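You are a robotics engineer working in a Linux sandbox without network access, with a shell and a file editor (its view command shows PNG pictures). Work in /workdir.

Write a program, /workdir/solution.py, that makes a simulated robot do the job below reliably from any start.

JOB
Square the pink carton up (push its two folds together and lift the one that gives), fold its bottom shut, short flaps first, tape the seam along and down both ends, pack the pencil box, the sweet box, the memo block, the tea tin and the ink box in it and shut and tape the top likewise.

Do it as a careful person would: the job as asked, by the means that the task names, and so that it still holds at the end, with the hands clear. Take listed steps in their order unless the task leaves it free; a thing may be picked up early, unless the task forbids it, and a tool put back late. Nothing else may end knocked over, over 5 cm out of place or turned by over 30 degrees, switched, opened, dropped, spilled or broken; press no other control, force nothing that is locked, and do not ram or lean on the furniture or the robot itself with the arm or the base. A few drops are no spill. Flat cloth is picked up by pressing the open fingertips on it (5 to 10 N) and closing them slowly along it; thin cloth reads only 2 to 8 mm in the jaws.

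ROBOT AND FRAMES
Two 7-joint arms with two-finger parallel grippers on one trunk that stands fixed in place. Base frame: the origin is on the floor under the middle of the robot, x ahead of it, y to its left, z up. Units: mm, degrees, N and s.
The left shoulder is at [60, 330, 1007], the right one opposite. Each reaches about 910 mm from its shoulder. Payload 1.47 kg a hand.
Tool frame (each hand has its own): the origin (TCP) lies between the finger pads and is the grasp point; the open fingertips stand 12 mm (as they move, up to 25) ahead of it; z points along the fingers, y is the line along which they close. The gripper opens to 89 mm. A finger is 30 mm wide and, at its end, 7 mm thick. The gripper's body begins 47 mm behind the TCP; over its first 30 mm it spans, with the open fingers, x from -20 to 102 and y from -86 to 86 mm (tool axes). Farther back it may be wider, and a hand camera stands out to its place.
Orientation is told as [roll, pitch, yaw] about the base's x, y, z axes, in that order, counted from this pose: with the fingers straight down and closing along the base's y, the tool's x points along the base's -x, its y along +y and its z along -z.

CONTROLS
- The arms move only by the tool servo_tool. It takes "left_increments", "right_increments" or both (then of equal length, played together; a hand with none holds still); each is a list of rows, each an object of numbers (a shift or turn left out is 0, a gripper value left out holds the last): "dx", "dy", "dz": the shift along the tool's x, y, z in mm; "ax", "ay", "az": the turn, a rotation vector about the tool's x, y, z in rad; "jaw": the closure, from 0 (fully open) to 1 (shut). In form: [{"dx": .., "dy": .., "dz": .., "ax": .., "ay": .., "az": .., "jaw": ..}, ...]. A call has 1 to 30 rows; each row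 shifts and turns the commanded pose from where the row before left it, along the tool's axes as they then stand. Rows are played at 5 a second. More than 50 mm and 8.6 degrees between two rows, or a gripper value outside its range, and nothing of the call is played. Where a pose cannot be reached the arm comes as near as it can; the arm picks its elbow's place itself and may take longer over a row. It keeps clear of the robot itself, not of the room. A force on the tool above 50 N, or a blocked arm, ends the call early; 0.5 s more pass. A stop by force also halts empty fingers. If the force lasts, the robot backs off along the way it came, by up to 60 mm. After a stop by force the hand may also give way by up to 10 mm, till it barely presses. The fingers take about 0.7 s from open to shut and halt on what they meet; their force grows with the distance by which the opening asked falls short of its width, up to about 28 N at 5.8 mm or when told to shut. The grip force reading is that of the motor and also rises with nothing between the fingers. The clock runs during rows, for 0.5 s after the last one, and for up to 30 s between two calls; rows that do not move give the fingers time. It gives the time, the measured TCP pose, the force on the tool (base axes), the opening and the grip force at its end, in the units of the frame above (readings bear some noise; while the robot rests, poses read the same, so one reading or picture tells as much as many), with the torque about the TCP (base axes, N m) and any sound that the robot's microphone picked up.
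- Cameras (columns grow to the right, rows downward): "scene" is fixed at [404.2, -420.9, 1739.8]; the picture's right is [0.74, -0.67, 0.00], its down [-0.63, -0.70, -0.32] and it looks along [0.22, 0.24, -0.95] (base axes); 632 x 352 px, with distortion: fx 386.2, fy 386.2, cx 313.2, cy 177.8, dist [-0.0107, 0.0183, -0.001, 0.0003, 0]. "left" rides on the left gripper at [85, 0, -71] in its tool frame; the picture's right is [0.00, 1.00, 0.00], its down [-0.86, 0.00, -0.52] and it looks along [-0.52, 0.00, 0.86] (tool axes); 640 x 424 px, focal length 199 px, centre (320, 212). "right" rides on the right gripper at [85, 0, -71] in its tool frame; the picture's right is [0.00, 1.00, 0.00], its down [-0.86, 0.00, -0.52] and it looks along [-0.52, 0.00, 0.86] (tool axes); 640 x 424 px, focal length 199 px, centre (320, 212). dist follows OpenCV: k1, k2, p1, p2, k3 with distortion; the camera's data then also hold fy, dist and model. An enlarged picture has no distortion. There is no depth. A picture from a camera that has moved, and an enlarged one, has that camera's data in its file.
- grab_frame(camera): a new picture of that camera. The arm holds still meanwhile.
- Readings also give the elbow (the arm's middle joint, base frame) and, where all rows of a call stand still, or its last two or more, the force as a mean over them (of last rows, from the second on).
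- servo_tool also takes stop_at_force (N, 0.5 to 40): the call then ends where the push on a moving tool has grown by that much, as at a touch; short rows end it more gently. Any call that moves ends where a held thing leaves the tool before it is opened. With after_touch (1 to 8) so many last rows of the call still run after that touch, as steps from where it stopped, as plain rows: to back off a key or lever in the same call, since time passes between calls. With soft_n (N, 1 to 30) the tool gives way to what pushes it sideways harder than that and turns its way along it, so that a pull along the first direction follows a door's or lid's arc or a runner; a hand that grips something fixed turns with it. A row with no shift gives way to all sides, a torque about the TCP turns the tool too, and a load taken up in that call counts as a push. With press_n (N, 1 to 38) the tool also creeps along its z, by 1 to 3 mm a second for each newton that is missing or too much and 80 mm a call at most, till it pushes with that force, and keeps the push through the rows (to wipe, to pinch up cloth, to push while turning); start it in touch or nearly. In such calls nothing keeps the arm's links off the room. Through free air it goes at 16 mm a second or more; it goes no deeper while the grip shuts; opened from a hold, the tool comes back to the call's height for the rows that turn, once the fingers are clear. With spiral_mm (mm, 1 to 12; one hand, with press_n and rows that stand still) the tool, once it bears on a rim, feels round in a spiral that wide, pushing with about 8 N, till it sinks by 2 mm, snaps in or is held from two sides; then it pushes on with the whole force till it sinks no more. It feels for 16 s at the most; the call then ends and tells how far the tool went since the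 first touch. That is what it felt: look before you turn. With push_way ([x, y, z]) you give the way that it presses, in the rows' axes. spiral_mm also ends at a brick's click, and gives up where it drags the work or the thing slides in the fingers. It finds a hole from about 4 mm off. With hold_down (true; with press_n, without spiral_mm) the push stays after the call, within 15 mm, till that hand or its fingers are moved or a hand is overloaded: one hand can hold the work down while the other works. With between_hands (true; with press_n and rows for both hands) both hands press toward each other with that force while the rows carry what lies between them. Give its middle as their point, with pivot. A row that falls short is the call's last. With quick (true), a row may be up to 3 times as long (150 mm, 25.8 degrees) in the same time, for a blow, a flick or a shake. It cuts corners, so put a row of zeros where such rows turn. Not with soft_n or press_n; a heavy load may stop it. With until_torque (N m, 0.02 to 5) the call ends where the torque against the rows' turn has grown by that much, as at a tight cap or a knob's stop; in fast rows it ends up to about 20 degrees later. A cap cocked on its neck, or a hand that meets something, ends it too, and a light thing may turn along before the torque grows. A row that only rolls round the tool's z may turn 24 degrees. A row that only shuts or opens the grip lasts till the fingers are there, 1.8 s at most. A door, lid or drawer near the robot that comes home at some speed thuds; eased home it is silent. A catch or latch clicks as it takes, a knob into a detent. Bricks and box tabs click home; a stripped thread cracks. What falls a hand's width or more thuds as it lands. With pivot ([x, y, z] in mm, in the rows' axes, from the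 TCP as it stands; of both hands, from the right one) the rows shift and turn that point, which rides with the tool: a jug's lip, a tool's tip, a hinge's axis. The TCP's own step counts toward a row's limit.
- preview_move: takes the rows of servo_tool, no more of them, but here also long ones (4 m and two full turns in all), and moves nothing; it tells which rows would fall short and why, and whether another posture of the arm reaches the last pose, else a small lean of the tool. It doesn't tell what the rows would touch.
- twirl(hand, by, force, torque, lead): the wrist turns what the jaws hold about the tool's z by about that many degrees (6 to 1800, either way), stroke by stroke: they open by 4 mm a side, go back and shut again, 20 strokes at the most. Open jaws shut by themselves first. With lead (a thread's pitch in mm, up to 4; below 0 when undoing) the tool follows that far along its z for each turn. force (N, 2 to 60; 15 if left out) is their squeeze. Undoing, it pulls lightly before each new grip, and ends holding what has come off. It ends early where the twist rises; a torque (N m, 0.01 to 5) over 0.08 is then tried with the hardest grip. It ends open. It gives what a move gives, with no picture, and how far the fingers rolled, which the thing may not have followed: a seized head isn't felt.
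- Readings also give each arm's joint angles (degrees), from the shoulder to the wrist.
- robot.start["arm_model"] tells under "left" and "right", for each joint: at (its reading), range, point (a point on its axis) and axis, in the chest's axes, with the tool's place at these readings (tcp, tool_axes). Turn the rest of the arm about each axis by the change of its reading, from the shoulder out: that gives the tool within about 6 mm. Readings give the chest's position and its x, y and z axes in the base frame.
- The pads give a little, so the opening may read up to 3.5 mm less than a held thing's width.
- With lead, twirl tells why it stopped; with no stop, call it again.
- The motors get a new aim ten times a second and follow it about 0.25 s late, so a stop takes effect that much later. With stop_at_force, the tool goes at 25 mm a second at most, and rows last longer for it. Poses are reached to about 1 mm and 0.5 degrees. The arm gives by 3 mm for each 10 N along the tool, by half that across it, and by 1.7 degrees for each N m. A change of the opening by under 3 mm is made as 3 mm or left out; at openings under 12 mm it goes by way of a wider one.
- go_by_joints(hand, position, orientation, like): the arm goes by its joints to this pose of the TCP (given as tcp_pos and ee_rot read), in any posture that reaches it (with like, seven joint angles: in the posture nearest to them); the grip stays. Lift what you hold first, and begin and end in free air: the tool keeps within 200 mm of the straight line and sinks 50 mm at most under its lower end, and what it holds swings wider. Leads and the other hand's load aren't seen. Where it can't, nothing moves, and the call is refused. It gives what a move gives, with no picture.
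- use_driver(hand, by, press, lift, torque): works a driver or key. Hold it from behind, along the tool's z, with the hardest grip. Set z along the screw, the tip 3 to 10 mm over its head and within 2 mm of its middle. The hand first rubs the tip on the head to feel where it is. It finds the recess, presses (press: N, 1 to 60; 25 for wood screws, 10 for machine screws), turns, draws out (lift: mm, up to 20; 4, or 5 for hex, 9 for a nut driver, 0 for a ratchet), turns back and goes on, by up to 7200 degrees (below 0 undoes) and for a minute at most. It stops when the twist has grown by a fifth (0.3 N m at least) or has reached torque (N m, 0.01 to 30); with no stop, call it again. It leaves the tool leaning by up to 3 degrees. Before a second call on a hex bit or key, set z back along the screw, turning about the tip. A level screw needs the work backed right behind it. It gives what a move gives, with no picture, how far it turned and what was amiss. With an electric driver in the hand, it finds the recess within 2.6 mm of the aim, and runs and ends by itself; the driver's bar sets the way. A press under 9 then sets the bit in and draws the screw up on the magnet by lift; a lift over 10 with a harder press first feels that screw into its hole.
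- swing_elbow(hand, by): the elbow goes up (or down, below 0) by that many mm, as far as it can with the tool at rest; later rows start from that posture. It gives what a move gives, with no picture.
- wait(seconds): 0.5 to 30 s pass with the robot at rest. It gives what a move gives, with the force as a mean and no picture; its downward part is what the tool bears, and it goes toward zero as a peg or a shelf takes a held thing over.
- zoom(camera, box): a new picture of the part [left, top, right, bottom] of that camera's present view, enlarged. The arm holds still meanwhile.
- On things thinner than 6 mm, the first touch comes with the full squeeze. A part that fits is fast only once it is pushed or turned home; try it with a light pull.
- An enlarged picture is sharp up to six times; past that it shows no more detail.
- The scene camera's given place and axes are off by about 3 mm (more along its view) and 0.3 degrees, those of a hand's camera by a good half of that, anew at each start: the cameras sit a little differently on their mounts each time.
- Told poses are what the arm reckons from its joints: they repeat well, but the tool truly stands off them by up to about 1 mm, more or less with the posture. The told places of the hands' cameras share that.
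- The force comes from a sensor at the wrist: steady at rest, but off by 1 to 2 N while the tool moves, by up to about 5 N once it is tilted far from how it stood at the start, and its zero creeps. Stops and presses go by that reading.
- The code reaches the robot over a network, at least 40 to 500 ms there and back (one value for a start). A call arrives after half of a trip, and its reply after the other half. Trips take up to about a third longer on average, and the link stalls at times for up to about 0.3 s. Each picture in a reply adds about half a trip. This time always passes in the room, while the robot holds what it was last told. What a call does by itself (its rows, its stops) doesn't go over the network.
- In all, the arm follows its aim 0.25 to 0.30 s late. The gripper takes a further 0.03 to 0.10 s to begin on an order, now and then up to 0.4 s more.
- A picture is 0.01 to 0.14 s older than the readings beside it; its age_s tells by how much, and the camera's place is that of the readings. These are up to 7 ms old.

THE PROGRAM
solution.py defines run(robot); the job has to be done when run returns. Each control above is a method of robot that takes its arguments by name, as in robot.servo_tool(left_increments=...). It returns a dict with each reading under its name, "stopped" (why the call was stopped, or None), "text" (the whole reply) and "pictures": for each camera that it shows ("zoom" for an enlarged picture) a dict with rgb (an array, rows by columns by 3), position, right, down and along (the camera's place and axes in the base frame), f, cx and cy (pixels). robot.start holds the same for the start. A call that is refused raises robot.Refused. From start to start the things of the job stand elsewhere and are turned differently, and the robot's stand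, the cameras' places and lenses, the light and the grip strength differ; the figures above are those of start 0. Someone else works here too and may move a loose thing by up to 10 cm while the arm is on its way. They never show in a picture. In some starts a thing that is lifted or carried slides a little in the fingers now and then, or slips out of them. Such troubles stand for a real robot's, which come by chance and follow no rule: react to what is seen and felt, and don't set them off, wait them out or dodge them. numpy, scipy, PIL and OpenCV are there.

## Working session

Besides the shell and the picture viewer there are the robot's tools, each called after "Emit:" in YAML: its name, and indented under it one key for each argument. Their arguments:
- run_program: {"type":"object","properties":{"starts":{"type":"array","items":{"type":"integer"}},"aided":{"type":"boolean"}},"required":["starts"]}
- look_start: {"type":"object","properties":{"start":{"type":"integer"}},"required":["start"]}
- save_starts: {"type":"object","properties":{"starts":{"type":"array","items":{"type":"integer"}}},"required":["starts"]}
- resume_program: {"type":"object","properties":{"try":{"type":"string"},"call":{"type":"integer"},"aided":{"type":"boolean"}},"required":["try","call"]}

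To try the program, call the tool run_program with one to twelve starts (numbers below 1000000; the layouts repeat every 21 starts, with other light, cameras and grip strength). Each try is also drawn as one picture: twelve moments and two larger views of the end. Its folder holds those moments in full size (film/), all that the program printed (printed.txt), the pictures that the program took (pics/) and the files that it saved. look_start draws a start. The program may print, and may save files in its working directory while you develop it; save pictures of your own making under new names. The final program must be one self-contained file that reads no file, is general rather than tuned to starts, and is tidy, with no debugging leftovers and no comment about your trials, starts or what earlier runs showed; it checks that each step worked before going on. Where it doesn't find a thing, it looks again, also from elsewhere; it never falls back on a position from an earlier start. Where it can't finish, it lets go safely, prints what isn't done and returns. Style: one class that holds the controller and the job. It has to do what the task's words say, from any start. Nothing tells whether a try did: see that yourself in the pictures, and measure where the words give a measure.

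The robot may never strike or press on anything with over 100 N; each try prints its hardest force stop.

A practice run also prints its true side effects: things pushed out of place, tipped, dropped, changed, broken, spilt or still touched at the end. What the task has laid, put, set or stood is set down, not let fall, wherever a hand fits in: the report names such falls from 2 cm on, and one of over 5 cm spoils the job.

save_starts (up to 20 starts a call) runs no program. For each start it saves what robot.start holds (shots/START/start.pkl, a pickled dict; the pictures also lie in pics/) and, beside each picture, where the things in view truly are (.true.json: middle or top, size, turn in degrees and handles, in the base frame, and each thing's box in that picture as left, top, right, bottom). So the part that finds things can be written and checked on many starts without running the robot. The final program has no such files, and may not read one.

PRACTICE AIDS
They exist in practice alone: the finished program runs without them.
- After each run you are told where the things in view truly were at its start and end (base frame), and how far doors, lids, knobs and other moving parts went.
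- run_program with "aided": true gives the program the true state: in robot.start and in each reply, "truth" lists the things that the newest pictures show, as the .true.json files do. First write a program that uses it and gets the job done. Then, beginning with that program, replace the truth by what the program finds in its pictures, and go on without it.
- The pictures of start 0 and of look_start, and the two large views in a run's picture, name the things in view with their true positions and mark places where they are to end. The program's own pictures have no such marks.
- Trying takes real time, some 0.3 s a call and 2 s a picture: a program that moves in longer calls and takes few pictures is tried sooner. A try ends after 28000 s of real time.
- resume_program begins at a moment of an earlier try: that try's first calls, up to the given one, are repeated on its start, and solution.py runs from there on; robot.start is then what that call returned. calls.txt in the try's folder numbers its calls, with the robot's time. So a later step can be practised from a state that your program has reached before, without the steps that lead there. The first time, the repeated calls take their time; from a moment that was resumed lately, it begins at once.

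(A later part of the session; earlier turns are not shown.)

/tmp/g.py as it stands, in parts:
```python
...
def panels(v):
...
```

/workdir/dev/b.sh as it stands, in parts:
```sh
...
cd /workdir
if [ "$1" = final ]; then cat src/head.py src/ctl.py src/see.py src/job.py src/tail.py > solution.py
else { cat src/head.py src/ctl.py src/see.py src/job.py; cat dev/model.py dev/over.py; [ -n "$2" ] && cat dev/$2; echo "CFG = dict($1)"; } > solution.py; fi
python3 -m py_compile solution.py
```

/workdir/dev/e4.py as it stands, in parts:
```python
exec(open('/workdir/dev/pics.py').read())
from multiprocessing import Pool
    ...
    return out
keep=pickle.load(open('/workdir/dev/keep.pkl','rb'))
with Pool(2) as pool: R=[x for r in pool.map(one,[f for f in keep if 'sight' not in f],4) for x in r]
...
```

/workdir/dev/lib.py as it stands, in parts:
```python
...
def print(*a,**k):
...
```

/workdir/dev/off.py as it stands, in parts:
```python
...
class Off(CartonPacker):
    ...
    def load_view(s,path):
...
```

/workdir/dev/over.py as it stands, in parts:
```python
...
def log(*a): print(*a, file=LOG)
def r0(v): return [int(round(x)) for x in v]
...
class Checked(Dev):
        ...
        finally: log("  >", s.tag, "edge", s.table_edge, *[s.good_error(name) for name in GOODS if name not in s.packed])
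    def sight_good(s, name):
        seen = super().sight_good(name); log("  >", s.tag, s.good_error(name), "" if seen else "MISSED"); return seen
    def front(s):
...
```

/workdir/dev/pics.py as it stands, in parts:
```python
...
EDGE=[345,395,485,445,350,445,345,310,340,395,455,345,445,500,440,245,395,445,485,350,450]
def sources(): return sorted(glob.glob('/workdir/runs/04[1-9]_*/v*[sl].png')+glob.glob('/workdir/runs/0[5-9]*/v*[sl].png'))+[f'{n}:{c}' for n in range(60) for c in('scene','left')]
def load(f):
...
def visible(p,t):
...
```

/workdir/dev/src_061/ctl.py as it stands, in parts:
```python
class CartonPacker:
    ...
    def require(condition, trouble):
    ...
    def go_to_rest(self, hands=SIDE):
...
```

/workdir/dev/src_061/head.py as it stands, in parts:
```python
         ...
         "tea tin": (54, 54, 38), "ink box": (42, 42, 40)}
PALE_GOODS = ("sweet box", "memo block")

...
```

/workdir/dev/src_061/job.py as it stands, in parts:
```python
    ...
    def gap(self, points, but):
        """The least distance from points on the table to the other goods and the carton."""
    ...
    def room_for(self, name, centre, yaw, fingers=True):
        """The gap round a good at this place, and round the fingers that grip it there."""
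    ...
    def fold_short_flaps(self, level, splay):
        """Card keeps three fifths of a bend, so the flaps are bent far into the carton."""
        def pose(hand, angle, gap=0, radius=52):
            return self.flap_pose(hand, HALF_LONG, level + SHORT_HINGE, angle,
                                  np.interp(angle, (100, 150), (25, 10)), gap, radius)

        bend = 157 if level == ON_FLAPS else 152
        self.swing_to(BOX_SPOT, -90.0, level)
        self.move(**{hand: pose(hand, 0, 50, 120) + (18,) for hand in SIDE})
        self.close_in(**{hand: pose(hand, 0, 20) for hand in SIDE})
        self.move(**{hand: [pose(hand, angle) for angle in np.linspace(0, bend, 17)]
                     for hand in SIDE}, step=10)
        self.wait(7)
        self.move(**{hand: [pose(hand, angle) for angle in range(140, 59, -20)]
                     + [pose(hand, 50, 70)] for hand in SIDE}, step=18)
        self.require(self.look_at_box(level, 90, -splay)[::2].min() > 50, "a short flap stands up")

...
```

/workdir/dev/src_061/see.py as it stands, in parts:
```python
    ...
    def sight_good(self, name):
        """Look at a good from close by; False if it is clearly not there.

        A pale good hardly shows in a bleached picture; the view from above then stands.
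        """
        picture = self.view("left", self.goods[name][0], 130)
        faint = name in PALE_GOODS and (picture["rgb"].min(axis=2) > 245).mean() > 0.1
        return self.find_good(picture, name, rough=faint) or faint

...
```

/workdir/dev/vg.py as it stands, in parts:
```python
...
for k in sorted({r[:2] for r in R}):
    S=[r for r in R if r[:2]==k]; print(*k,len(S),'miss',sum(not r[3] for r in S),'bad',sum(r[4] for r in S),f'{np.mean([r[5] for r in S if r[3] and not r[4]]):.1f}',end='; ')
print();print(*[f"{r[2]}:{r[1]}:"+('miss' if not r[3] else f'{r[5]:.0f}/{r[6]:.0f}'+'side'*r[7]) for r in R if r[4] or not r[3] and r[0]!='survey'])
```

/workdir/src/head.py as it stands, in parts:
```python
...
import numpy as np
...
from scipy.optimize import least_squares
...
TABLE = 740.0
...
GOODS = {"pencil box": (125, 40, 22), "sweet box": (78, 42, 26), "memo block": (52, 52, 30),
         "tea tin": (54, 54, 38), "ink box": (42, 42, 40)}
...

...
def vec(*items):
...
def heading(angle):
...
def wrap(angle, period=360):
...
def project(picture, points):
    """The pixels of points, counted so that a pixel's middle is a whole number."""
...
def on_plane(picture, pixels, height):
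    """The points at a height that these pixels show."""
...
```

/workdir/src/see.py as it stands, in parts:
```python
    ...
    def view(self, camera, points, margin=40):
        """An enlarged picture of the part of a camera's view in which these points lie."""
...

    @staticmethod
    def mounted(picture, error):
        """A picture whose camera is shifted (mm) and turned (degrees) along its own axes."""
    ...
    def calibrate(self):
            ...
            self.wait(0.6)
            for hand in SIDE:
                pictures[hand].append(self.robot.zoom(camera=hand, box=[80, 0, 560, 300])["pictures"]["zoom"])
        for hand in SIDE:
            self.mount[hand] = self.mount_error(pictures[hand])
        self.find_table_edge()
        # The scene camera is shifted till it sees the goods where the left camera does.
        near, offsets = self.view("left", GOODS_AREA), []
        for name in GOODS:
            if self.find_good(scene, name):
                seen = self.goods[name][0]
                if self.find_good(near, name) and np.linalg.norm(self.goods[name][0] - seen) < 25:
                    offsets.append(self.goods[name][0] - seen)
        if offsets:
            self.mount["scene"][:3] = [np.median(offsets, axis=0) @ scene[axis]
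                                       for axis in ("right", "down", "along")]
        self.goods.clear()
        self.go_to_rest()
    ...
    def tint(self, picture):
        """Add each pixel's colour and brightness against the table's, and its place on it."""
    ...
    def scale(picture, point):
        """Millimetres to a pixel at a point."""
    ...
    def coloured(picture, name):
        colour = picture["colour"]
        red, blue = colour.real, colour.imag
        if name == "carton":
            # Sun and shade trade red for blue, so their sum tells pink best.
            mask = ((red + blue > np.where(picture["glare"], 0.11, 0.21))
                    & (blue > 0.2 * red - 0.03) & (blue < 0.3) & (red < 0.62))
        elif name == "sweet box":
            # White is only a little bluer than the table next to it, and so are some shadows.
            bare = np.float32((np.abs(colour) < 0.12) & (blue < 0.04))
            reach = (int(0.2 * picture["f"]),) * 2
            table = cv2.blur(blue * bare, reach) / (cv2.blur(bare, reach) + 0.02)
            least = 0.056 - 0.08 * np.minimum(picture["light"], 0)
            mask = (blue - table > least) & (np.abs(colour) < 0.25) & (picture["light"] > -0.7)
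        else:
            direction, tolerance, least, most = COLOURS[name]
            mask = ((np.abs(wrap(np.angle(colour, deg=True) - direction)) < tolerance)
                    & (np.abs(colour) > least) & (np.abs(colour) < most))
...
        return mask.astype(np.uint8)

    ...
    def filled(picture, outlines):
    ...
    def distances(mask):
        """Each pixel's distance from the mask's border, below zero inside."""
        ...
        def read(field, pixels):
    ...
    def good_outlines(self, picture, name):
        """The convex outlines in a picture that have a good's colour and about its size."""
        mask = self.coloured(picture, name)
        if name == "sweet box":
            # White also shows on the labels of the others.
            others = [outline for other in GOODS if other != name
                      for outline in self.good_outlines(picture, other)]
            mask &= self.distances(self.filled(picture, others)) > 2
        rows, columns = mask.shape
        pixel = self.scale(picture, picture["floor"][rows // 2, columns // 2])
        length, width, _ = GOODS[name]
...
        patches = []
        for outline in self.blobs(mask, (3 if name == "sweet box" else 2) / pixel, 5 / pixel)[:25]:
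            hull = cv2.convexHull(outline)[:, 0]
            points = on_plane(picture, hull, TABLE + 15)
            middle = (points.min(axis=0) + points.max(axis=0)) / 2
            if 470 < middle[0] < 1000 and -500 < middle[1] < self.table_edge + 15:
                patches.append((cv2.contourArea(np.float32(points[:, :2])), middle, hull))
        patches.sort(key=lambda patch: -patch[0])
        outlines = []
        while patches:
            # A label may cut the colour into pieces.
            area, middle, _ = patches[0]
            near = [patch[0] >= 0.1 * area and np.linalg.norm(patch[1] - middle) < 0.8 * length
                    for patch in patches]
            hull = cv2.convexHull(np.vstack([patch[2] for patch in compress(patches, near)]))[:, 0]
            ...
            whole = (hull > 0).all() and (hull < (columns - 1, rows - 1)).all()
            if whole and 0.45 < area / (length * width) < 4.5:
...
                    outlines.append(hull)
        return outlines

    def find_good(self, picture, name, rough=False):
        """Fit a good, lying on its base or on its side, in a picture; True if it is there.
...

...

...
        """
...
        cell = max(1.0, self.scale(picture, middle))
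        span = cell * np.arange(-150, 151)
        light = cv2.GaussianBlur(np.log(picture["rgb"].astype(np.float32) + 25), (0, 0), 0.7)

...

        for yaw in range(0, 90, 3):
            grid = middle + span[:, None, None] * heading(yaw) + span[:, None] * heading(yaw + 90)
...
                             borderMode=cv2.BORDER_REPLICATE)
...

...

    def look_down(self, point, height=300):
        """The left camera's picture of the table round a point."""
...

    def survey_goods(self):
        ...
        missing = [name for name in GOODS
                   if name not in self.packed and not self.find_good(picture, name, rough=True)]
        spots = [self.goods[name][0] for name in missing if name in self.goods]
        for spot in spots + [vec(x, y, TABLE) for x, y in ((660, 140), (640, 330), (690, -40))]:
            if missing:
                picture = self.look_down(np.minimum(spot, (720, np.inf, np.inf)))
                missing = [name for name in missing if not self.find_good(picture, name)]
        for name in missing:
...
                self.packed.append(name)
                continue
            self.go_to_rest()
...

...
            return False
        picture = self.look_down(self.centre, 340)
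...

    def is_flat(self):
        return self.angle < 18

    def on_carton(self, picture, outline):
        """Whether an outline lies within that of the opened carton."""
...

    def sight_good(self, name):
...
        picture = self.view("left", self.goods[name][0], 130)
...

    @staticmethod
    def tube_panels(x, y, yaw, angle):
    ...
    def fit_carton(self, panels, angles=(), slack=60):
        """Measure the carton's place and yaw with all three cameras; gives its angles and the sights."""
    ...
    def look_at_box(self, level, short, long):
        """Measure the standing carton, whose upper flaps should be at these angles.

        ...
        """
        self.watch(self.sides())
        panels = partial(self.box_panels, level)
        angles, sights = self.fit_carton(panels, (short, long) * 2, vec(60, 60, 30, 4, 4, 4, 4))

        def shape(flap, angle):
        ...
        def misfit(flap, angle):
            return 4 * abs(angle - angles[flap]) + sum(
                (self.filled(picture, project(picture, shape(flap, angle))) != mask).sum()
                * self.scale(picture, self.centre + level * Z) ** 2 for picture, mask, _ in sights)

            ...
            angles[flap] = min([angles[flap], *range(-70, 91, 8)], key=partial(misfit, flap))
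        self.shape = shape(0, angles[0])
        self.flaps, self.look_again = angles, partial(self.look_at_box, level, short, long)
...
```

```bash
cd /workdir; diff -r src dev/src_061 && echo same; python3 - <<'EOF'
import re
s=open('src/see.py').read()
# memo: clipped red only looks green
s=s.replace('''                    & (np.abs(colour) > least) & (np.abs(colour) < most))
        return''','''                    & (np.abs(colour) > least) & (np.abs(colour) < most))
            # Whatever has more red than the camera can take looks greener than it is.
            mask &= (picture["rgb"][..., 0] < 248) | (name != "memo block")
        return''')
s=s.replace('''        length, width, _ = GOODS[name]
        patches = []
''','''        length, width, _ = GOODS[name]
        detail = np.abs(picture["light"] - cv2.GaussianBlur(picture["light"], (0, 0), 2.5))
        patches = []
''')
s=s.replace('''            if whole and 0.45 < area / (length * width) < 4.5:
                outlines.append(hull)
''','''            if whole and 0.45 < area / (length * width) < 4.5:
                # Unlike a spot of light or shade, a good has print on it.
                depth = self.distances(self.filled(picture, [hull]))
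                if np.percentile(detail[depth < 0.4 * depth.min()], 90) > 0.02:
                    outlines.append(hull)
''')
s=s.replace('''    def look_down(self, point, height=300):''','''    def box_tops(self, picture, size):
        """Where a picture shows four straight edges round a patterned top of this size.

        Gives (score, place on the table, yaw) for each such spot.
        """
        middle = on_plane(picture, vec(*picture["light"].shape[::-1]) / 2, TABLE + size[2])
        cell = max(1.0, self.scale(picture, middle))
        span = cell * np.arange(-150, 151)
        light = cv2.GaussianBlur(np.log(picture["rgb"].astype(np.float32) + 25), (0, 0), 0.7)

        def blur(field, down, across):
            return cv2.GaussianBlur(field, (0, 0), sigmaX=across / cell, sigmaY=down / cell)

        for yaw in range(0, 90, 3):
            grid = middle + span[:, None, None] * heading(yaw) + span[:, None] * heading(yaw + 90)
            plan = cv2.remap(light, np.float32(project(picture, grid)), None, cv2.INTER_LINEAR,
                             borderMode=cv2.BORDER_REPLICATE)
            # The difference of two blurs keeps sharp edges and drops the soft ones of shadows.
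            bands = [np.subtract(*(blur(plan, *np.roll((width * cell, 4.5), axis)) for width in (1, 2.5)))
                     for axis in (0, 1)]
            edges = [np.linalg.norm(np.gradient(bands[axis], axis=axis), axis=2) for axis in (0, 1)]
            busy = blur(sum(edges), 8, 8)
            edges = [edge / (edge + 0.005 + busy / 4) for edge in edges]
            for turn, sides in ((0, size[:2]), (90, size[1::-1])):
                counts = np.round(vec(*sides) / cell).astype(int)
                runs = [np.roll(uniform_filter1d(edges[axis], counts[1 - axis], 1 - axis), shift, axis)
                        for axis in (0, 1) for shift in counts[axis] // 2 - np.array([0, counts[axis]])]
                score = (0.7 * np.mean(runs, axis=0) + 0.3 * np.min(runs, axis=0)) * busy / (busy + 0.01)
                peaks = (score > 0.4) & (score == cv2.dilate(score, np.ones((15, 15))))
                yield from ((value, point - size[2] * Z, yaw + turn)
                            for value, point in zip(score[peaks], grid[peaks]))

    def trace_good(self, pictures, name, least):
        """Find a box by its edges alone, as strong light may take its colour away."""
        known = self.goods.get(name, (np.inf,))[0]
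        best = least, None, None
        for picture, size in product(pictures, {GOODS[name], self.size[name]}):
            for score, centre, yaw in self.box_tops(picture, size):
                score += 0.1 * (np.linalg.norm(centre - known) < 25)
                if (score > best[0] and 490 < centre[0] < 950 and centre[1] < self.table_edge
                        and self.room_for(name, centre, yaw, False) > -6):
                    best = score, (centre, yaw), size
        if best[1]:
            self.goods[name], self.size[name] = best[1:]
        return bool(best[1])

    def look_down(self, point, height=300):''')
a=s.index("        for name in missing:\n            # Only a good"); b=s.index("    def is_flat")
s=s[:a]+'''        for name in missing:
            if self.fell_into_carton(name):
                self.packed.append(name)
                continue
            self.go_to_rest()
            tiles = [self.view("scene", vec(x, y, TABLE), 130)
                     for x in (580, 710, 840) for y in np.arange(self.table_edge - 80, -100, -130)]
            self.require(self.trace_good(tiles, name, 0.47), f"the {name} was not found")

    def fell_into_carton(self, name):
        """Whether a good that was last known to be over the carton is seen in it."""
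        if self.is_flat() or np.linalg.norm(self.goods[name][0] - self.centre) > 170:
            return False
        picture = self.look_down(self.centre, 340)
        return any(self.on_carton(picture, outline) for outline in self.good_outlines(picture, name))

'''+s[b:]
a=s.index('        """Look at a good from close by; False if it is clearly'); b=s.index("    @staticmethod\n    def tube_panels")
s=s[:a]+'''        """Look at a good from close by; True if it is there."""
        picture = self.view("left", self.goods[name][0], 130)
        return name in PALE_GOODS and self.trace_good([picture], name, 0.55) or self.find_good(picture, name)

'''+s[b:]
open('src/see.py','w').write(s)
h=open('src/head.py').read()
h=h.replace("from scipy.ndimage import map_coordinates","from scipy.ndimage import map_coordinates, uniform_filter1d")
h=h.replace('PALE_GOODS = ("sweet box", "memo block")','PALE_GOODS = ("pencil box", "sweet box", "memo block")')
open('src/head.py','w').write(h)
EOF
grep -n "self.size\b\|self.goods =" src/ctl.py | head
cat > dev/vg2.py <<'EOF'
# close looks through sight_good, wide looks through find_good
exec(open('/workdir/dev/pics.py').read())
from multiprocessing import Pool
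cv2.setNumThreads(1)
def one(f):
    d,kind,pic,T,names=load(f); out=[]; p=None
    for name in names:
        t=T.get(name)
        if not t or not (visible(pic,t) or kind=='sight_' and t['centre'][2]<770): continue
        c=vec(*t['centre'][:2],TABLE)
        if kind=='sight_':
            if name not in PALE_GOODS: continue
            v=pickle.load(open(f[:-4]+'.pkl','rb')); d.centre,d.yaw,d.packed,d.goods=v['centre'],v['yaw'],v['packed'],dict(v['goods'])
            if t['tilt']>10: d.size[name]=tuple(np.array(GOODS[name])[[0,2,1]])
            d.pics={'left':pic}; ok=d.sight_good(name)
        else: p=p or d.tint(pic); ok=d.find_good(p,name)
        e=np.linalg.norm(d.goods[name][0]-c) if ok else 0
        side=ok and (d.size[name]!=GOODS[name])!=(t['tilt']>10)
        ye=abs(wrap(d.goods[name][1]-t['yaw'],90))*(name!='tea tin')*(t['tilt']<10) if ok else 0
        lim=4.5 if kind=='sight_' else 20 if kind=='shot_s' else 14
        out.append((kind,name[:3],f.replace('/workdir/runs/','').split('_'+kind)[0].replace('_start','_'),ok,ok and(e>lim or side or ye>lim),e,ye,side))
    return out
keep=[f for f in pickle.load(open('/workdir/dev/keep.pkl','rb')) if sys.argv[1]=='all' or ('sight' in f)==(sys.argv[1]=='close')]
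with Pool(2) as pool: R=[x for r in pool.map(one,keep,4) for x in r]
for k in sorted({r[:2] for r in R}):
    S=[r for r in R if r[:2]==k]; print(*k,len(S),'miss',sum(not r[3] for r in S),'bad',sum(r[4] for r in S),f'{np.mean([r[5] for r in S if r[3] and not r[4]]):.1f}',end='; ')
print();print(*[f"{r[2]}:{r[1]}:"+('miss' if not r[3] else f'{r[5]:.0f}/{r[6]:.0f}'+'side'*r[7]) for r in R if r[4] or not r[3] and r[0]=='sight_'])
EOF
time python3 dev/vg2.py all
```

```text
same
15:        self.goods, self.size, self.grasp = {}, dict(GOODS), None
look_d ink 91 miss 1 bad 0 1.3; look_d mem 96 miss 34 bad 0 1.6; look_d pen 72 miss 22 bad 0 2.8; look_d swe 95 miss 26 bad 1 2.2; look_d tea 100 miss 1 bad 0 1.3; shot_s ink 60 miss 0 bad 0 5.3; shot_s mem 60 miss 0 bad 2 5.5; shot_s pen 60 miss 0 bad 4 6.3; shot_s swe 60 miss 0 bad 0 5.7; shot_s tea 60 miss 13 bad 0 5.0; sight_ mem 147 miss 2 bad 2 1.3; sight_ pen 148 miss 0 bad 1 1.5; sight_ swe 165 miss 0 bad 1 1.4; survey ink 307 miss 1 bad 0 2.3; survey mem 272 miss 10 bad 0 2.4; survey pen 236 miss 15 bad 2 2.5; survey swe 254 miss 29 bad 15 2.3; survey tea 310 miss 29 bad 0 2.6; 
042_6/v010:mem:23/1 042_8/v007:pen:7/12side 044_7/v008:pen:5/0 044_7/v018:mem:5/0 045_0/v024:mem:miss 045_0/v103:mem:miss 053_44/v008:swe:5/1 059_54/v007:pen:4/11side 059_56/v011:swe:3/1side 059_58/v012:swe:6/0side 059_59/v013:swe:6/0side 059_68/v101:swe:4/1side 059_68/v107:swe:4/1side 059_68/v113:swe:4/1side 059_68/v118:swe:4/1side 059_68/v123:swe:4/0side 059_68/v128:swe:4/1side 065_106/v007:swe:1/1side 065_106/v011:swe:2/0side 065_106/v015:swe:1/0side 065_106/v019:swe:2/0side 065_106/v024:swe:3/1side 065_106/v107:swe:2/0side 065_106/v113:swe:2/0side 9:scene:mem:9/1side 12:scene:pen:1/10side 22:scene:mem:12/8side 23:scene:pen:7/10side 26:scene:pen:14/20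 54:scene:pen:3/11side
real	4m3.200s
user	7m50.840s
sys	0m6.891s
```

```bash
cd /workdir; cat > dev/t5.py <<'EOF'
exec(open('/workdir/dev/pics.py').read())
ims=[]
for arg in sys.argv[1:]:
    f=glob.glob(f'/workdir/runs/{arg}*.png')[0]; d,kind,pic,T,(name,)=load(f); t=T[name]
    v=pickle.load(open(f[:-4]+'.pkl','rb')); d.centre,d.yaw,d.packed,d.goods=v['centre'],v['yaw'],v['packed'],dict(v['goods'])
    p=d.tint(pic); print(arg,'known',r0(d.goods[name][0]),'true',r0(t['centre']),t['yaw'],'outl',len(d.good_outlines(p,name)))
    for size in (GOODS[name],tuple(np.array(GOODS[name])[[0,2,1]])): print('  ',[(round(float(s),2),r0(c[:2]),y) for s,c,y in sorted(d.box_tops(p,size),key=lambda r:-r[0])[:2]])
    ims.append(cv2.resize(pic['rgb'][...,::-1],(480,318)))
cv2.imwrite('/workdir/m.png',np.hstack(ims))
EOF
python3 dev/t5.py 042_start6/v010 045_start0/v024 045_start0/v103
```

```text
042_start6/v010 known [743, 25, 740] true [743, 25, 755] -80.0 outl 1
   [(0.59, [742, 24], 9), (0.59, [742, 24], 99)]
   [(0.55, [797, 130], 51), (0.54, [797, 130], 48)]
045_start0/v024 known [727, 127, 740] true [729, 128, 766] -22.0 outl 0
   [(0.45, [573, 220], 87), (0.45, [573, 220], 177)]
   [(0.42, [607, 197], 42), (0.42, [604, 200], 45)]
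045_start0/v103 known [626, 307, 740] true [628, 306, 766] -89.0 outl 0
   [(0.55, [562, 224], 87), (0.55, [562, 224], 177)]
   [(0.59, [571, 233], 0), (0.57, [571, 234], 6)]
```

View /workdir/m.png

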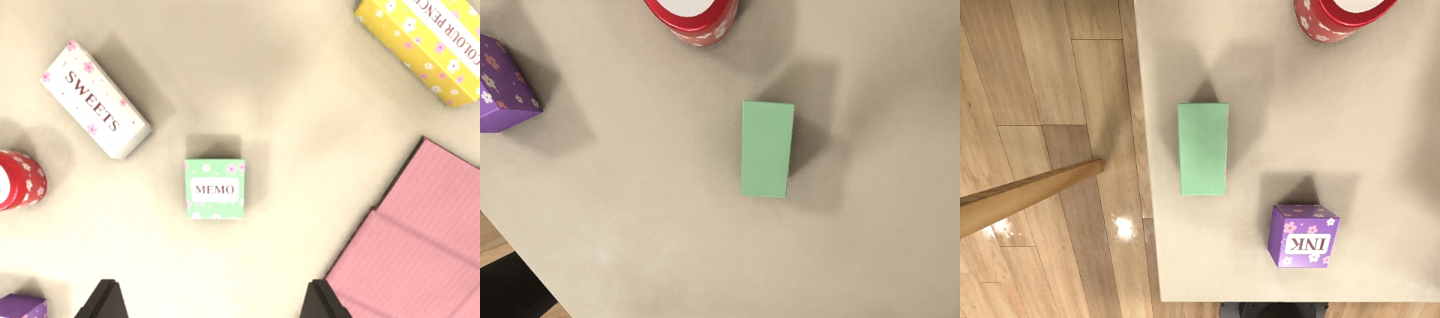

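```bash
cd /workdir; python3 - <<'EOF'
s=open('src/see.py').read()
s=s.replace('''                # Unlike a spot of light or shade, a good has print on it.
                depth = self.distances(self.filled(picture, [hull]))
                if np.percentile(detail[depth < 0.4 * depth.min()], 90) > 0.02:
                    outlines.append(hull)
''','''                # A bleached patch without print is only sunlight on the table.
                depth = self.distances(self.filled(picture, [hull]))
                core = depth < 0.4 * depth.min()
                if np.median(picture["rgb"][core, 0]) < 248 or np.percentile(detail[core], 90) > 0.02:
                    outlines.append(hull)
''')
s=s.replace('''                        and self.room_for(name, centre, yaw, False) > -6):''','''                        and self.gap(centre[None], name) > 8):''')
s=s.replace('''                   if name not in self.packed and not self.find_good(picture, name, rough=True)]
''','''                   if name not in self.packed and not self.find_good(picture, name, rough=True)]
        for name in PALE_GOODS:
            # With a part of its colour gone, a box looks as narrow as one that lies on its side.
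            if name not in self.packed + missing and self.size[name] != GOODS[name]:
                self.trace_good([self.view("scene", self.goods[name][0], 130)], name, 0.6)
''')
open('src/see.py','w').write(s)
EOF
python3 - <<'EOF'
import pickle,glob
v=pickle.load(open(glob.glob('/workdir/runs/042_start6/v010*.pkl')[0],'rb')); print(v['centre'],v['yaw'],v['goods'], v['truth']['pink carton']['centre'])
EOF
time python3 dev/vg2.py all
```

```text
[608. -48. 740.] -90.0 {'pencil box': (array([ 894.97618621, -128.11615001,  740.        ]), np.float64(66.05821635727713)), 'sweet box': (array([795.85801983, 136.27776034, 740.        ]), np.float64(49.821109982447865)), 'memo block': (array([742.74206121,  24.85899533, 740.        ]), np.float64(10.257537086607636)), 'tea tin': (array([715., 220., 740.]), 0.0), 'ink box': (array([560., 220., 740.]), 0.0)} [676.0, -226.0, 742.0]
look_d ink 91 miss 1 bad 0 1.3; look_d mem 96 miss 34 bad 0 1.6; look_d pen 72 miss 22 bad 0 2.8; look_d swe 95 miss 25 bad 2 2.2; look_d tea 100 miss 1 bad 0 1.3; shot_s ink 60 miss 0 bad 0 5.3; shot_s mem 60 miss 0 bad 2 5.5; shot_s pen 60 miss 0 bad 4 6.3; shot_s swe 60 miss 0 bad 0 5.7; shot_s tea 60 miss 13 bad 0 5.0; sight_ mem 147 miss 0 bad 1 1.3; sight_ pen 148 miss 0 bad 1 1.6; sight_ swe 165 miss 0 bad 1 1.4; survey ink 307 miss 1 bad 0 2.3; survey mem 272 miss 10 bad 0 2.4; survey pen 236 miss 15 bad 2 2.5; survey swe 254 miss 28 bad 16 2.3; survey tea 310 miss 29 bad 0 2.6; 
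042_8/v007:pen:7/12side 044_7/v008:pen:5/0 044_7/v018:mem:5/0 053_44/v008:swe:5/1 059_54/v007:pen:4/11side 059_55/v092:swe:220/36 059_56/v011:swe:3/1side 059_58/v012:swe:6/0side 059_59/v013:swe:6/0side 059_68/v101:swe:4/1side 059_68/v107:swe:4/1side 059_68/v113:swe:4/1side 059_68/v118:swe:4/1side 059_68/v123:swe:4/0side 059_68/v128:swe:4/1side 065_106/v007:swe:1/1side 065_106/v011:swe:2/0side 065_106/v015:swe:1/0side 065_106/v019:swe:2/0side 065_106/v024:swe:3/1side 065_106/v107:swe:2/0side 065_106/v113:swe:2/0side 065_119/v013:swe:343/37 9:scene:mem:9/1side 12:scene:pen:1/10side 22:scene:mem:12/8side 23:scene:pen:7/10side 26:scene:pen:14/20 54:scene:pen:3/11side
real	4m6.883s
user	7m55.329s
sys	0m7.057s
```

```bash
cd /workdir; python3 - <<'EOF'
s=open('src/see.py').read()
a=s.index("    def trace_good"); b=s.index("    def look_down")
s=s[:a]+'''    def examine(self, pictures, name, least=0.55):
        """Find a good in close views; a pale box by its edges first, as light may take its colour."""
        known = self.goods.get(name, (np.inf,))[0]
        best = least, None, None
        for picture, size in product(pictures, {GOODS[name], self.size[name]} if name in PALE_GOODS else ()):
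            for score, centre, yaw in self.box_tops(picture, size):
                score += 0.1 * (np.linalg.norm(centre - known) < 25)
                if (score > best[0] and 490 < centre[0] < 950 and centre[1] < self.table_edge
                        and self.gap(centre[None], name) > 8):
                    best = score, (centre, yaw), size
        if best[1] is None:
            return any(self.find_good(picture, name) for picture in pictures)
        self.goods[name], self.size[name] = best[1:]
        return True

    def sight_good(self, name, camera="left"):
        return self.examine([self.view(camera, self.goods[name][0], 130)], name)

'''+s[b:]
a=s.index("    def sight_good(self, name):"); b=s.index("    @staticmethod\n    def tube_panels")
s=s[:a]+s[b:]
s=s.replace('''                self.trace_good([self.view("scene", self.goods[name][0], 130)], name, 0.6)''','''                self.sight_good(name, "scene")''')
s=s.replace("self.trace_good(tiles, name, 0.47)","self.examine(tiles, name, 0.47)")
s=s.replace('''        for name in PALE_GOODS:
            # With a part of its colour gone, a box looks''','''        for name in GOODS:
            # With a part of its colour gone, a good looks''')
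open('src/see.py','w').write(s)
o=open('dev/over.py').read()
o=o.replace("def sight_good(s, name):\n        seen = super().sight_good(name)","def sight_good(s, name, *a):\n        seen = super().sight_good(name, *a)")
open('dev/over.py','w').write(o)
EOF
grep -E "^  >|!!|== STAGE (19|20)" runs/065_start94/log.txt | sed -n '/STAGE 19/,$p' | cut -c1-200 | head -14; ls runs/065_start94 | grep look_at_box | grep png | tail -8
```

```text
== STAGE 19 fold the top's short flaps after call 426 centre [598, -26] yaw -2
  > v095_look_at_box_r [605, -48] -90 [-1, -42, 2, -42] e[0, 0]0.2 B[l90 r90 f90 b90] T[l0 r0 f-43 b-43]  q0.86
  > v099_look_at_box_r [606, -47] -90 [90, -42, 50, -41] e[0, 0]-0.5 B[l90 r90 f90 b90] T[l86 r87 f-43 b-43]  q0.80
  > 100fail front[529, -48, 792] yaw91 tilt90 in[606, -47, 748] tube91 B[l90 r90 f90 b90] T[l86 r87 f-43 b-43] 
  !! Attempt 1 to fold the top's short flaps failed: a short flap stands up
  > v103_look_at_box_r [606, -48] -90 [90, -42, 50, -41] e[0, -1]-0.7 B[l90 r90 f90 b90] T[l86 r87 f-43 b-43]  q0.85
  > v107_look_at_box_r [606, -48] -90 [90, -42, 50, -41] e[0, -1]-0.7 B[l90 r90 f90 b90] T[l87 r90 f-43 b-43]  q0.81
  > 108fail front[529, -48, 792] yaw91 tilt90 in[606, -47, 748] tube91 B[l90 r90 f90 b90] T[l87 r90 f-43 b-43] 
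  !! Attempt 2 to fold the top's short flaps failed: a short flap stands up
  > v111_look_at_box_r [606, -47] -90 [90, -42, 50, -41] e[0, 0]-0.5 B[l90 r90 f90 b90] T[l87 r90 f-43 b-43]  q0.85
  > v115_look_at_box_r [606, -47] -90 [90, -42, 50, -41] e[0, -1]-0.7 B[l90 r90 f90 b90] T[l87 r91 f-43 b-43]  q0.82
  > 116fail front[529, -48, 792] yaw91 tilt90 in[606, -47, 748] tube91 B[l90 r90 f90 b90] T[l87 r91 f-43 b-43] 
  !! Attempt 3 to fold the top's short flaps failed: a short flap stands up
  > v119_look_at_box_r [606, -48] -90 [90, -42, 50, -41] e[0, -1]-0.7 B[l90 r90 f90 b90] T[l87 r91 f-43 b-43]  q0.81
v134_look_at_box_l.png
v135_look_at_box_r.png
v136_look_at_box_s.png
v137_look_at_box_l.png
v138_look_at_box_r.png
v139_look_at_box_s.png
v140_look_at_box_l.png
v141_look_at_box_r.png
```

```bash
cd /workdir; cat dev/vc.py; cat > dev/t6.py <<'EOF'
# t6.py RUN first_view_number : the three views of a look_at_box with masks
exec(open('/workdir/dev/off.py').read())
run,k=sys.argv[1],int(sys.argv[2]); d=Off(); fs=[glob.glob(f'/workdir/runs/{run}/v{k+i:03d}*.png')[0] for i in range(3)]; V=[d.load_view(f) for f in fs]
d.pics=dict(zip(('scene','left','right'),[v['pic'] for v in V])); v=V[0]; d.centre,d.yaw,d.table_edge,d.angle=v['centre'],v['yaw'],v['edge'],90
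S=[]; o=d.pink_sight; d.pink_sight=lambda *a: S.append(o(*a)) or S[-1]
print(v['args'],d.look_at_box(v['args']['level'],v['args']['short'],v['args']['long'])); ims=[]
for p,m,_ in S[-3:]:
    im=p['rgb'][...,::-1].copy(); cv2.drawContours(im,cv2.findContours(m,cv2.RETR_LIST,1)[0],-1,(0,160,0),2)
    cv2.drawContours(im,cv2.findContours(d.filled(p,project(p,d.shape)),cv2.RETR_LIST,1)[0],-1,(255,0,0),1); ims.append(cv2.resize(im,(int(im.shape[1]*300/im.shape[0]),300),interpolation=cv2.INTER_AREA))
cv2.imwrite('/workdir/m.png',np.hstack(ims))
EOF
python3 dev/t6.py 065_start94 97
```

```text
# vc.py [every] [pattern]: refit the standing carton in saved pictures
exec(open('/workdir/dev/off.py').read())
from multiprocessing import Pool
def one(f):
    k=int(os.path.basename(f)[1:4]); fs=[(glob.glob(f'{os.path.dirname(f)}/v{k+i:03d}_look_at_box*.png') or [None])[0] for i in range(3)]
    if None in fs: return None
    o=Off(); D=[o.load_view(g) for g in fs]; x=D[0]; T=D[2]['truth']; a=x['args']
    if 'pink carton' not in T: return None
    o.pics={{'s':'scene','l':'left','r':'right'}[g[-5]]:y['pic'] for g,y in zip(fs,D)}
    o.centre,o.yaw,o.table_edge=x['centre'],x['yaw'],x['edge']; Q=[]; fit=o.fit
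    def spy(*b): r=fit(*b); Q.append(r[1]); return r
    o.fit=spy; tag=f[14:].split('_look')[0]
    try: ang=o.look_at_box(a['level'],a['short'],a['long'])
    except RuntimeError: return tag,max(Q),99,99,99,False
    t=T['pink carton']; front=vec(*t['centre'][:2],TABLE); yaw=o.yaw+wrap(t['yaw']-o.yaw,180); n=heading(yaw+90); c=front+HALF_WIDE*n*np.sign(n@(o.centre-front))
    end='bottom' if a['level']>100 else 'top'; tr=[T.get(f'pink carton {w} {end} flap',{}).get('now',np.nan) for w in('left','right','front','back')]
    fe=np.nan_to_num(np.r_[np.sort(ang[::2])-np.minimum(np.sort(tr[:2]),90),np.sort(ang[1::2])-np.sort(tr[2:])])
    return tag,Q[-1],np.linalg.norm(o.centre-c),o.yaw-yaw,np.abs(fe).max(),o.still_there()
fs=[f for f in sorted(glob.glob(f'/workdir/runs/{sys.argv[2] if len(sys.argv)>2 else "04[1-9]"}*/v*look_at_box_s.png'))][::int(sys.argv[1]) if len(sys.argv)>1 else 1]
with Pool(2) as pool: R=[r for r in pool.map(one,fs) if r]
A=np.array([r[1:] for r in R],float); print(len(R),'q',np.percentile(A[:,0],[0,5,50]).round(2),'pos',np.percentile(A[:,1],[50,95,100]).round(1),'yaw',np.percentile(abs(A[:,2]),[50,95,100]).round(1),'flap',np.percentile(A[:,3],[50,95,100]).round(),'moved',(A[:,4]==0).sum())
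print(*[f'{r[0]}:q{r[1]:.2f},{r[2]:.0f}mm,{r[3]:.0f},f{r[4]:.0f}'+',moved'*(not r[5]) for r in R if r[1]<.66 or r[2]>6 or abs(r[3])>4 or r[4]>20 or not r[5]][:30])
{'level': 52.5, 'short': 90, 'long': -48.0} [ 90.         -42.14529603  50.         -40.98987828]
```

View /workdir/m.png

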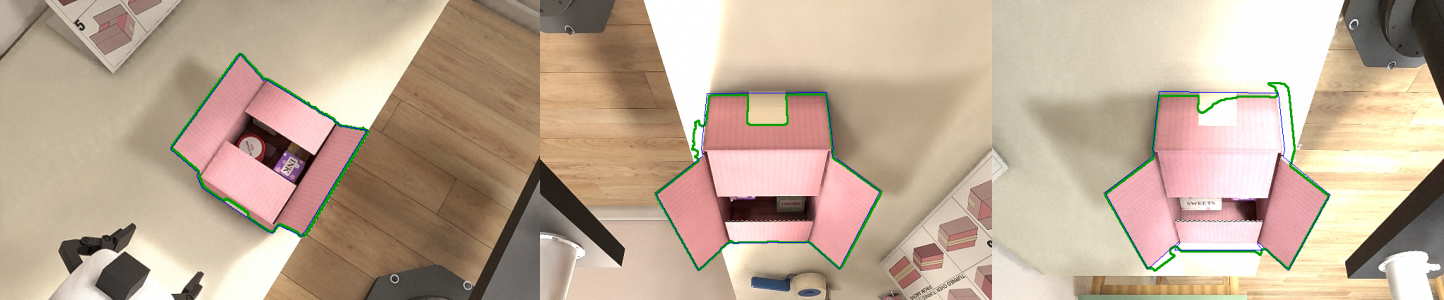

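```bash
cd /workdir; python3 dev/vc.py 2 065; python3 - <<'EOF'
s=open('src/see.py').read()
old='''                (self.filled(picture, project(picture, shape(flap, angle))) != mask).sum()
'''
new='''                (self.filled(picture, project(picture, shape(flap, angle))) != mask)[~picture["glare"]].sum()
'''
assert old in s
open('src/see.py','w').write(s.replace(old,new))
j=open('src/job.py').read()
j=j.replace('[::2].min() > 50, "a short flap stands up"','[::2].min() > 40, "a short flap stands up"')
open('src/job.py','w').write(j)
EOF
python3 dev/vc.py 2 065; grep -E "!!" runs/065_start91/log.txt | cut -c1-120; grep -B12 -A8 "flap was missed" runs/065_start91/log.txt | cut -c1-170 | grep -vE "^[0-9]+ t.*(watch|prepare|settle|go_to_rest)" | head -24
```

```text
96 q [0.67 0.75 0.87] pos [1.9 4.3 5.4] yaw [0.8 3.  4.6] flap [  2.  37. 398.] moved 0
065_start106/v085:q0.82,4mm,-5,f4 065_start91/v095:q0.76,3mm,-1,f398 065_start91/v131:q0.80,2mm,0,f29 065_start94/v101:q0.85,1mm,-1,f36 065_start94/v109:q0.85,1mm,-1,f37 065_start94/v117:q0.81,1mm,-1,f37 065_start94/v124:q0.81,1mm,-1,f37 065_start94/v130:q0.81,1mm,-1,f37 065_start94/v136:q0.81,1mm,-1,f37
96 q [0.67 0.75 0.87] pos [1.9 4.3 5.4] yaw [0.8 3.  4.6] flap [  2.  91. 398.] moved 0
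065_start103/v068:q0.79,4mm,-4,f35 065_start103/v106:q0.91,3mm,-0,f58 065_start103/v114:q0.87,4mm,-2,f124 065_start106/v085:q0.82,4mm,-5,f4 065_start91/v045:q0.89,3mm,1,f90 065_start91/v083:q0.78,3mm,-1,f93 065_start91/v095:q0.76,3mm,-1,f398 065_start91/v107:q0.75,4mm,-1,f93 065_start91/v119:q0.76,3mm,-1,f93 065_start91/v131:q0.80,2mm,0,f53
  !! Attempt 1 to move the goods aside failed: the pencil box is not seen
  !! Attempt 2 to move the goods aside failed: the pencil box is not seen
  !! Attempt 3 to move the goods aside failed: the pencil box is not seen
  !! Attempt 1 to pack the pencil box failed: the pencil box is not seen
  !! Attempt 2 to pack the pencil box failed: the pencil box is not seen
  !! Attempt 3 to pack the pencil box failed: the pencil box is not seen
  !! Attempt 1 to push the pencil box aside failed: the flap was missed
  !! Attempt 1 to tape the top failed: the tape does not lie as it should
438 t910 pack:1782 L L[0, 1, -1] R[1, 1, 2] w39/89
440 t912 pack:1784 L L[0, 1, -1] R[1, 1, 2] w39/89
441 t918 lower:1117 L L[0, 1, -1] R[1, 1, 2] w39/89
442 t920 lower:1117 L L[0, 1, 0] R[1, 1, 2] w39/89 STOP row 3 (left hand): 
443 t921 let_go:1124 L L[0, 1, 0] R[1, 1, 2] w47/89
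444 t926 pack:1793 L L[0, 0, -1] R[1, 1, 2] w47/89
== STAGE 12 push the pencil box aside after call 444 centre [600, -33] yaw -1
445 t930 take_flap:1415 R L[0, 0, 0] R[1, 0, 3] w47/50
446 t933 close_in:1234 R L[0, 0, -1] R[1, 1, 4] w47/50
448 t935 take_flap:1417 R L[0, 0, 0] R[1, 1, 2] w47/0
  at push_aside:1807 take_flap:1417
  > 102fail front[598, -109, 792] yaw-180 tilt90 in[598, -33, 748] tube91 B[l90 r90 f90 b90] T[l-0 r0 f-44 b-43] 
  !! Attempt 1 to push the pencil box aside failed: the flap was missed
453 t938 let_go:1124 L L[0, 1, 0] R[1, 1, 2] w59/0
454 t939 back_off:1861 L L[0, 1, -1] R[1, 0, 2] w59/0
455 t941 back_off:1861 L L[0, 0, -1] R[1, 1, 2] w59/0
456 t942 back_off:1861 L L[0, 1, 0] R[1, 0, 2] w59/0
457 t943 let_go:1124 R L[0, 1, 0] R[1, 1, 2] w59/12
458 t944 back_off:1861 R L[0, 1, 0] R[1, 0, 2] w59/12
459 t946 back_off:1861 R L[0, 1, 0] R[2, 0, 2] w59/12
460 t949 back_off:1861 R L[0, 1, 0] R[1, 1, 2] w59/12
```

```bash
cd /workdir; python3 - <<'EOF'
s=open('src/see.py').read()
s=s.replace('!= mask)[~picture["glare"]].sum()','!= mask).sum()')
open('src/see.py','w').write(s)
j=open('src/job.py').read()
j=j.replace('[::2].min() > 40, "a short flap stands up"','[::2].min() > 35, "a short flap stands up"')
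open('src/job.py','w').write(j)
EOF
grep -E "^  >" runs/065_start91/log.txt | grep -E "look_at_box|tape" | tail -22 | cut -c1-150; python3 dev/t6.py 065_start91 95; cp m.png m1.png; python3 dev/t6.py 065_start91 131; python3 -c "
import cv2,numpy as np
a,b=cv2.imread('m1.png'),cv2.imread('m.png'); w=min(a.shape[1],b.shape[1]); cv2.imwrite('m.png',np.vstack([cv2.resize(a,(w,300)),cv2.resize(b,(w,300))]))"
```

```text
  > v066_is_taped_l tape True
  > v067_is_taped_r tape True
  > v068_is_taped_r tape True
  > v076_look_at_box_r [602, -32] 0 [2, 1, 1, 0] e[2, -2]-1.2 B[l90 r92 f90 b90] T[l0 r0 f0 b1]  q0.67
  > v080_look_at_box_r [601, -34] -1 [2, -46, 0, -44] e[3, -2]-0.9 B[l90 r92 f90 b90] T[l-0 r0 f-44 b-43]  q0.79
  > v085_look_at_box_r [601, -33] -1 [2, -44, 0, -44] e[3, -1]-0.9 B[l90 r92 f90 b90] T[l-0 r0 f-44 b-43]  q0.78
  > v091_look_at_box_r [601, -34] -1 [18, -45, 0, -46] e[3, -2]-0.9 B[l90 r92 f90 b90] T[l-0 r0 f-44 b-43]  q0.75
  > v097_look_at_box_r [600, -33] -1 [2, -46, 360, 354] e[2, -1]-0.9 B[l90 r92 f90 b90] T[l-0 r0 f-44 b-43]  q0.76
  > v105_look_at_box_r [601, -34] -1 [2, -46, 0, -44] e[3, -2]-0.9 B[l90 r90 f90 b90] T[l-0 r0 f-44 b-43]  q0.78
  > v109_look_at_box_r [602, -36] -1 [2, -46, 0, -46] e[4, -2]-1.5 B[l90 r90 f90 b90] T[l-0 r0 f-44 b-43]  q0.75
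  > v115_look_at_box_r [603, -37] -2 [2, -46, 360, -45] e[3, -1]-1.1 B[l90 r90 f90 b90] T[l-0 r0 f-44 b-43]  q0.75
  > v121_look_at_box_r [604, -38] -2 [2, -46, 0, -44] e[3, -1]-1.3 B[l90 r90 f90 b90] T[l-0 r0 f-44 b-43]  q0.76
  > v129_look_at_box_r [610, -48] -89 [-1, -30, -6, -43] e[1, -2]-0.2 B[l90 r90 f90 b90] T[l-0 r0 f-44 b-43]  q0.82
  > v133_look_at_box_r [610, -49] -89 [90, -14, 90, -43] e[1, -2]0.1 B[l90 r90 f90 b90] T[l86 r88 f-44 b-43]  q0.80
  > v137_look_at_box_r [628, -50] -17 [90, -46, 90, -44] e[2, -2]-1.5 B[l90 r90 f90 b90] T[l86 r88 f-43 b-43]  q0.89
  > v141_look_at_box_r [628, -53] -18 [90, 53, 90, 58] e[2, -2]-2.4 B[l90 r90 f90 b90] T[l88 r88 f52 b51]  q0.88
  > v151_look_at_box_r [630, -52] -18 [90, 58, 90, 42] e[2, -1]-2.0 B[l90 r90 f90 b90] T[l90 r90 f90 b90]  q0.75
  > v155_look_at_box_r [629, -53] -18 [90, 90, 90, 85] e[2, -2]-1.6 B[l90 r90 f90 b90] T[l90 r90 f90 b90]  q0.89
  > v158_look_at_box_r [630, -53] -18 [90, 82, 90, 84] e[3, -2]-1.7 B[l90 r90 f90 b90] T[l90 r90 f90 b90]  q0.82
  > v159_is_taped_l tape True
  > v160_is_taped_r tape True
  > v161_is_taped_r tape True
{'level': 52.5, 'short': 0, 'long': -48.0} [  2.         -46.         360.34708341 354.34974925]
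{'level': 52.5, 'short': 90, 'long': -48.0} [ 90.         -14.          90.         -43.02097625]
```

View /workdir/m.png

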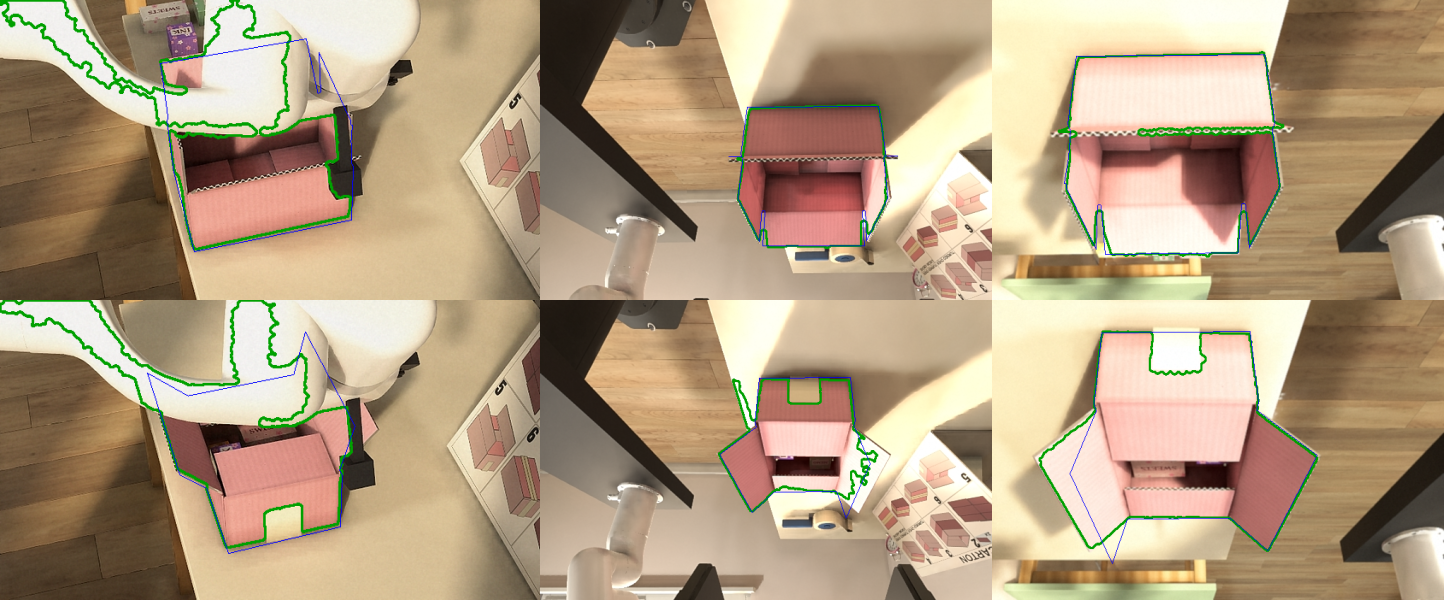

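```bash
cd /workdir; python3 dev/vc.py 5 05; python3 - <<'EOF'
s=open('src/see.py').read()
a=s.index("        panels = partial(self.box_panels, level)"); b=s.index("        self.shape = shape(0, angles[0])")
s=s[:a]+'''        panels, expected = partial(self.box_panels, level), (short, long) * 2
        angles, sights = self.fit_carton(panels, expected, vec(60, 60, 30, 4, 4, 4, 4))
        angles = wrap(angles)

        def shape(flap, angle):
            return panels(*self.centre[:2], self.yaw, *angles[:flap], angle, *angles[flap + 1:])

        def misfit(flap, angle):
            return 10 * abs(angle - expected[flap]) + sum(
                weight * (self.filled(picture, project(picture, shape(flap, angle))) != mask).sum()
                * self.scale(picture, self.centre + level * Z) ** 2 for picture, mask, weight in sights)

        for flap in (1, 3, 0, 2):
            angles[flap] = min([angles[flap], *range(-70, 91, 8)], key=partial(misfit, flap))
'''+s[b:]
open('src/see.py','w').write(s)
EOF
python3 dev/vc.py 5 05; python3 dev/vc.py 1 065
```

```text
84 q [0.71 0.79 0.89] pos [1.9 4.  5.7] yaw [0.7 2.9 4.3] flap [ 2.  7. 28.] moved 0
053_start26/v086:q0.86,6mm,-4,f5 059_start55/v130:q0.80,1mm,1,f28 059_start57/v034:q0.89,3mm,-0,f24
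84 q [0.71 0.79 0.89] pos [1.9 4.  5.7] yaw [0.7 2.9 4.3] flap [ 2.  6. 11.] moved 0
053_start26/v086:q0.86,6mm,-4,f5
192 q [0.66 0.75 0.87] pos [1.9 4.5 5.5] yaw [0.8 3.  4.6] flap [ 2. 37. 86.] moved 0
065_start106/v085:q0.82,4mm,-5,f2 065_start108/v121:q0.91,1mm,0,f86 065_start76/v068:q0.80,3mm,-4,f2 065_start91/v149:q0.75,3mm,-2,f48 065_start94/v097:q0.80,0mm,-1,f36 065_start94/v101:q0.85,1mm,-1,f36 065_start94/v105:q0.81,1mm,-1,f37 065_start94/v109:q0.85,1mm,-1,f37 065_start94/v113:q0.82,1mm,-1,f37 065_start94/v117:q0.81,1mm,-1,f37 065_start94/v121:q0.81,1mm,-1,f37 065_start94/v124:q0.81,1mm,-1,f37 065_start94/v127:q0.81,1mm,-1,f37 065_start94/v130:q0.81,1mm,-1,f37 065_start94/v133:q0.82,1mm,-1,f37 065_start94/v136:q0.81,1mm,-1,f37 065_start94/v139:q0.80,1mm,-1,f37
```

```bash
cd /workdir; grep -E "v12[0-9]_look_at_box|!!" runs/065_start108/log.txt | cut -c1-150; python3 dev/t6.py 065_start91 149; cp m.png m1.png; python3 dev/t6.py 065_start108 121; python3 -c "
import cv2,numpy as np
a,b=cv2.imread('m1.png'),cv2.imread('m.png'); w=min(a.shape[1],b.shape[1]); cv2.imwrite('m.png',np.vstack([cv2.resize(a,(w,300)),cv2.resize(b,(w,300))]))"
```

```text
  !! Attempt 1 to move the goods aside failed: the tea tin was missed
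  !! Attempt 1 to tape the bottom failed: the tape gun has slid
  > v123_look_at_box_r [628, -48] -16 [90, 52, 2, 53] e[0, -1]0.0 B[l90 r90 f90 b90] T[l88 r89 f52 b52]  q0.91
{'level': 52.5, 'short': 90, 'long': 90} [90. 58. 90. 42.]
{'level': 52.5, 'short': 90, 'long': 53} [90.         51.52808505  2.         53.4573487 ]
```

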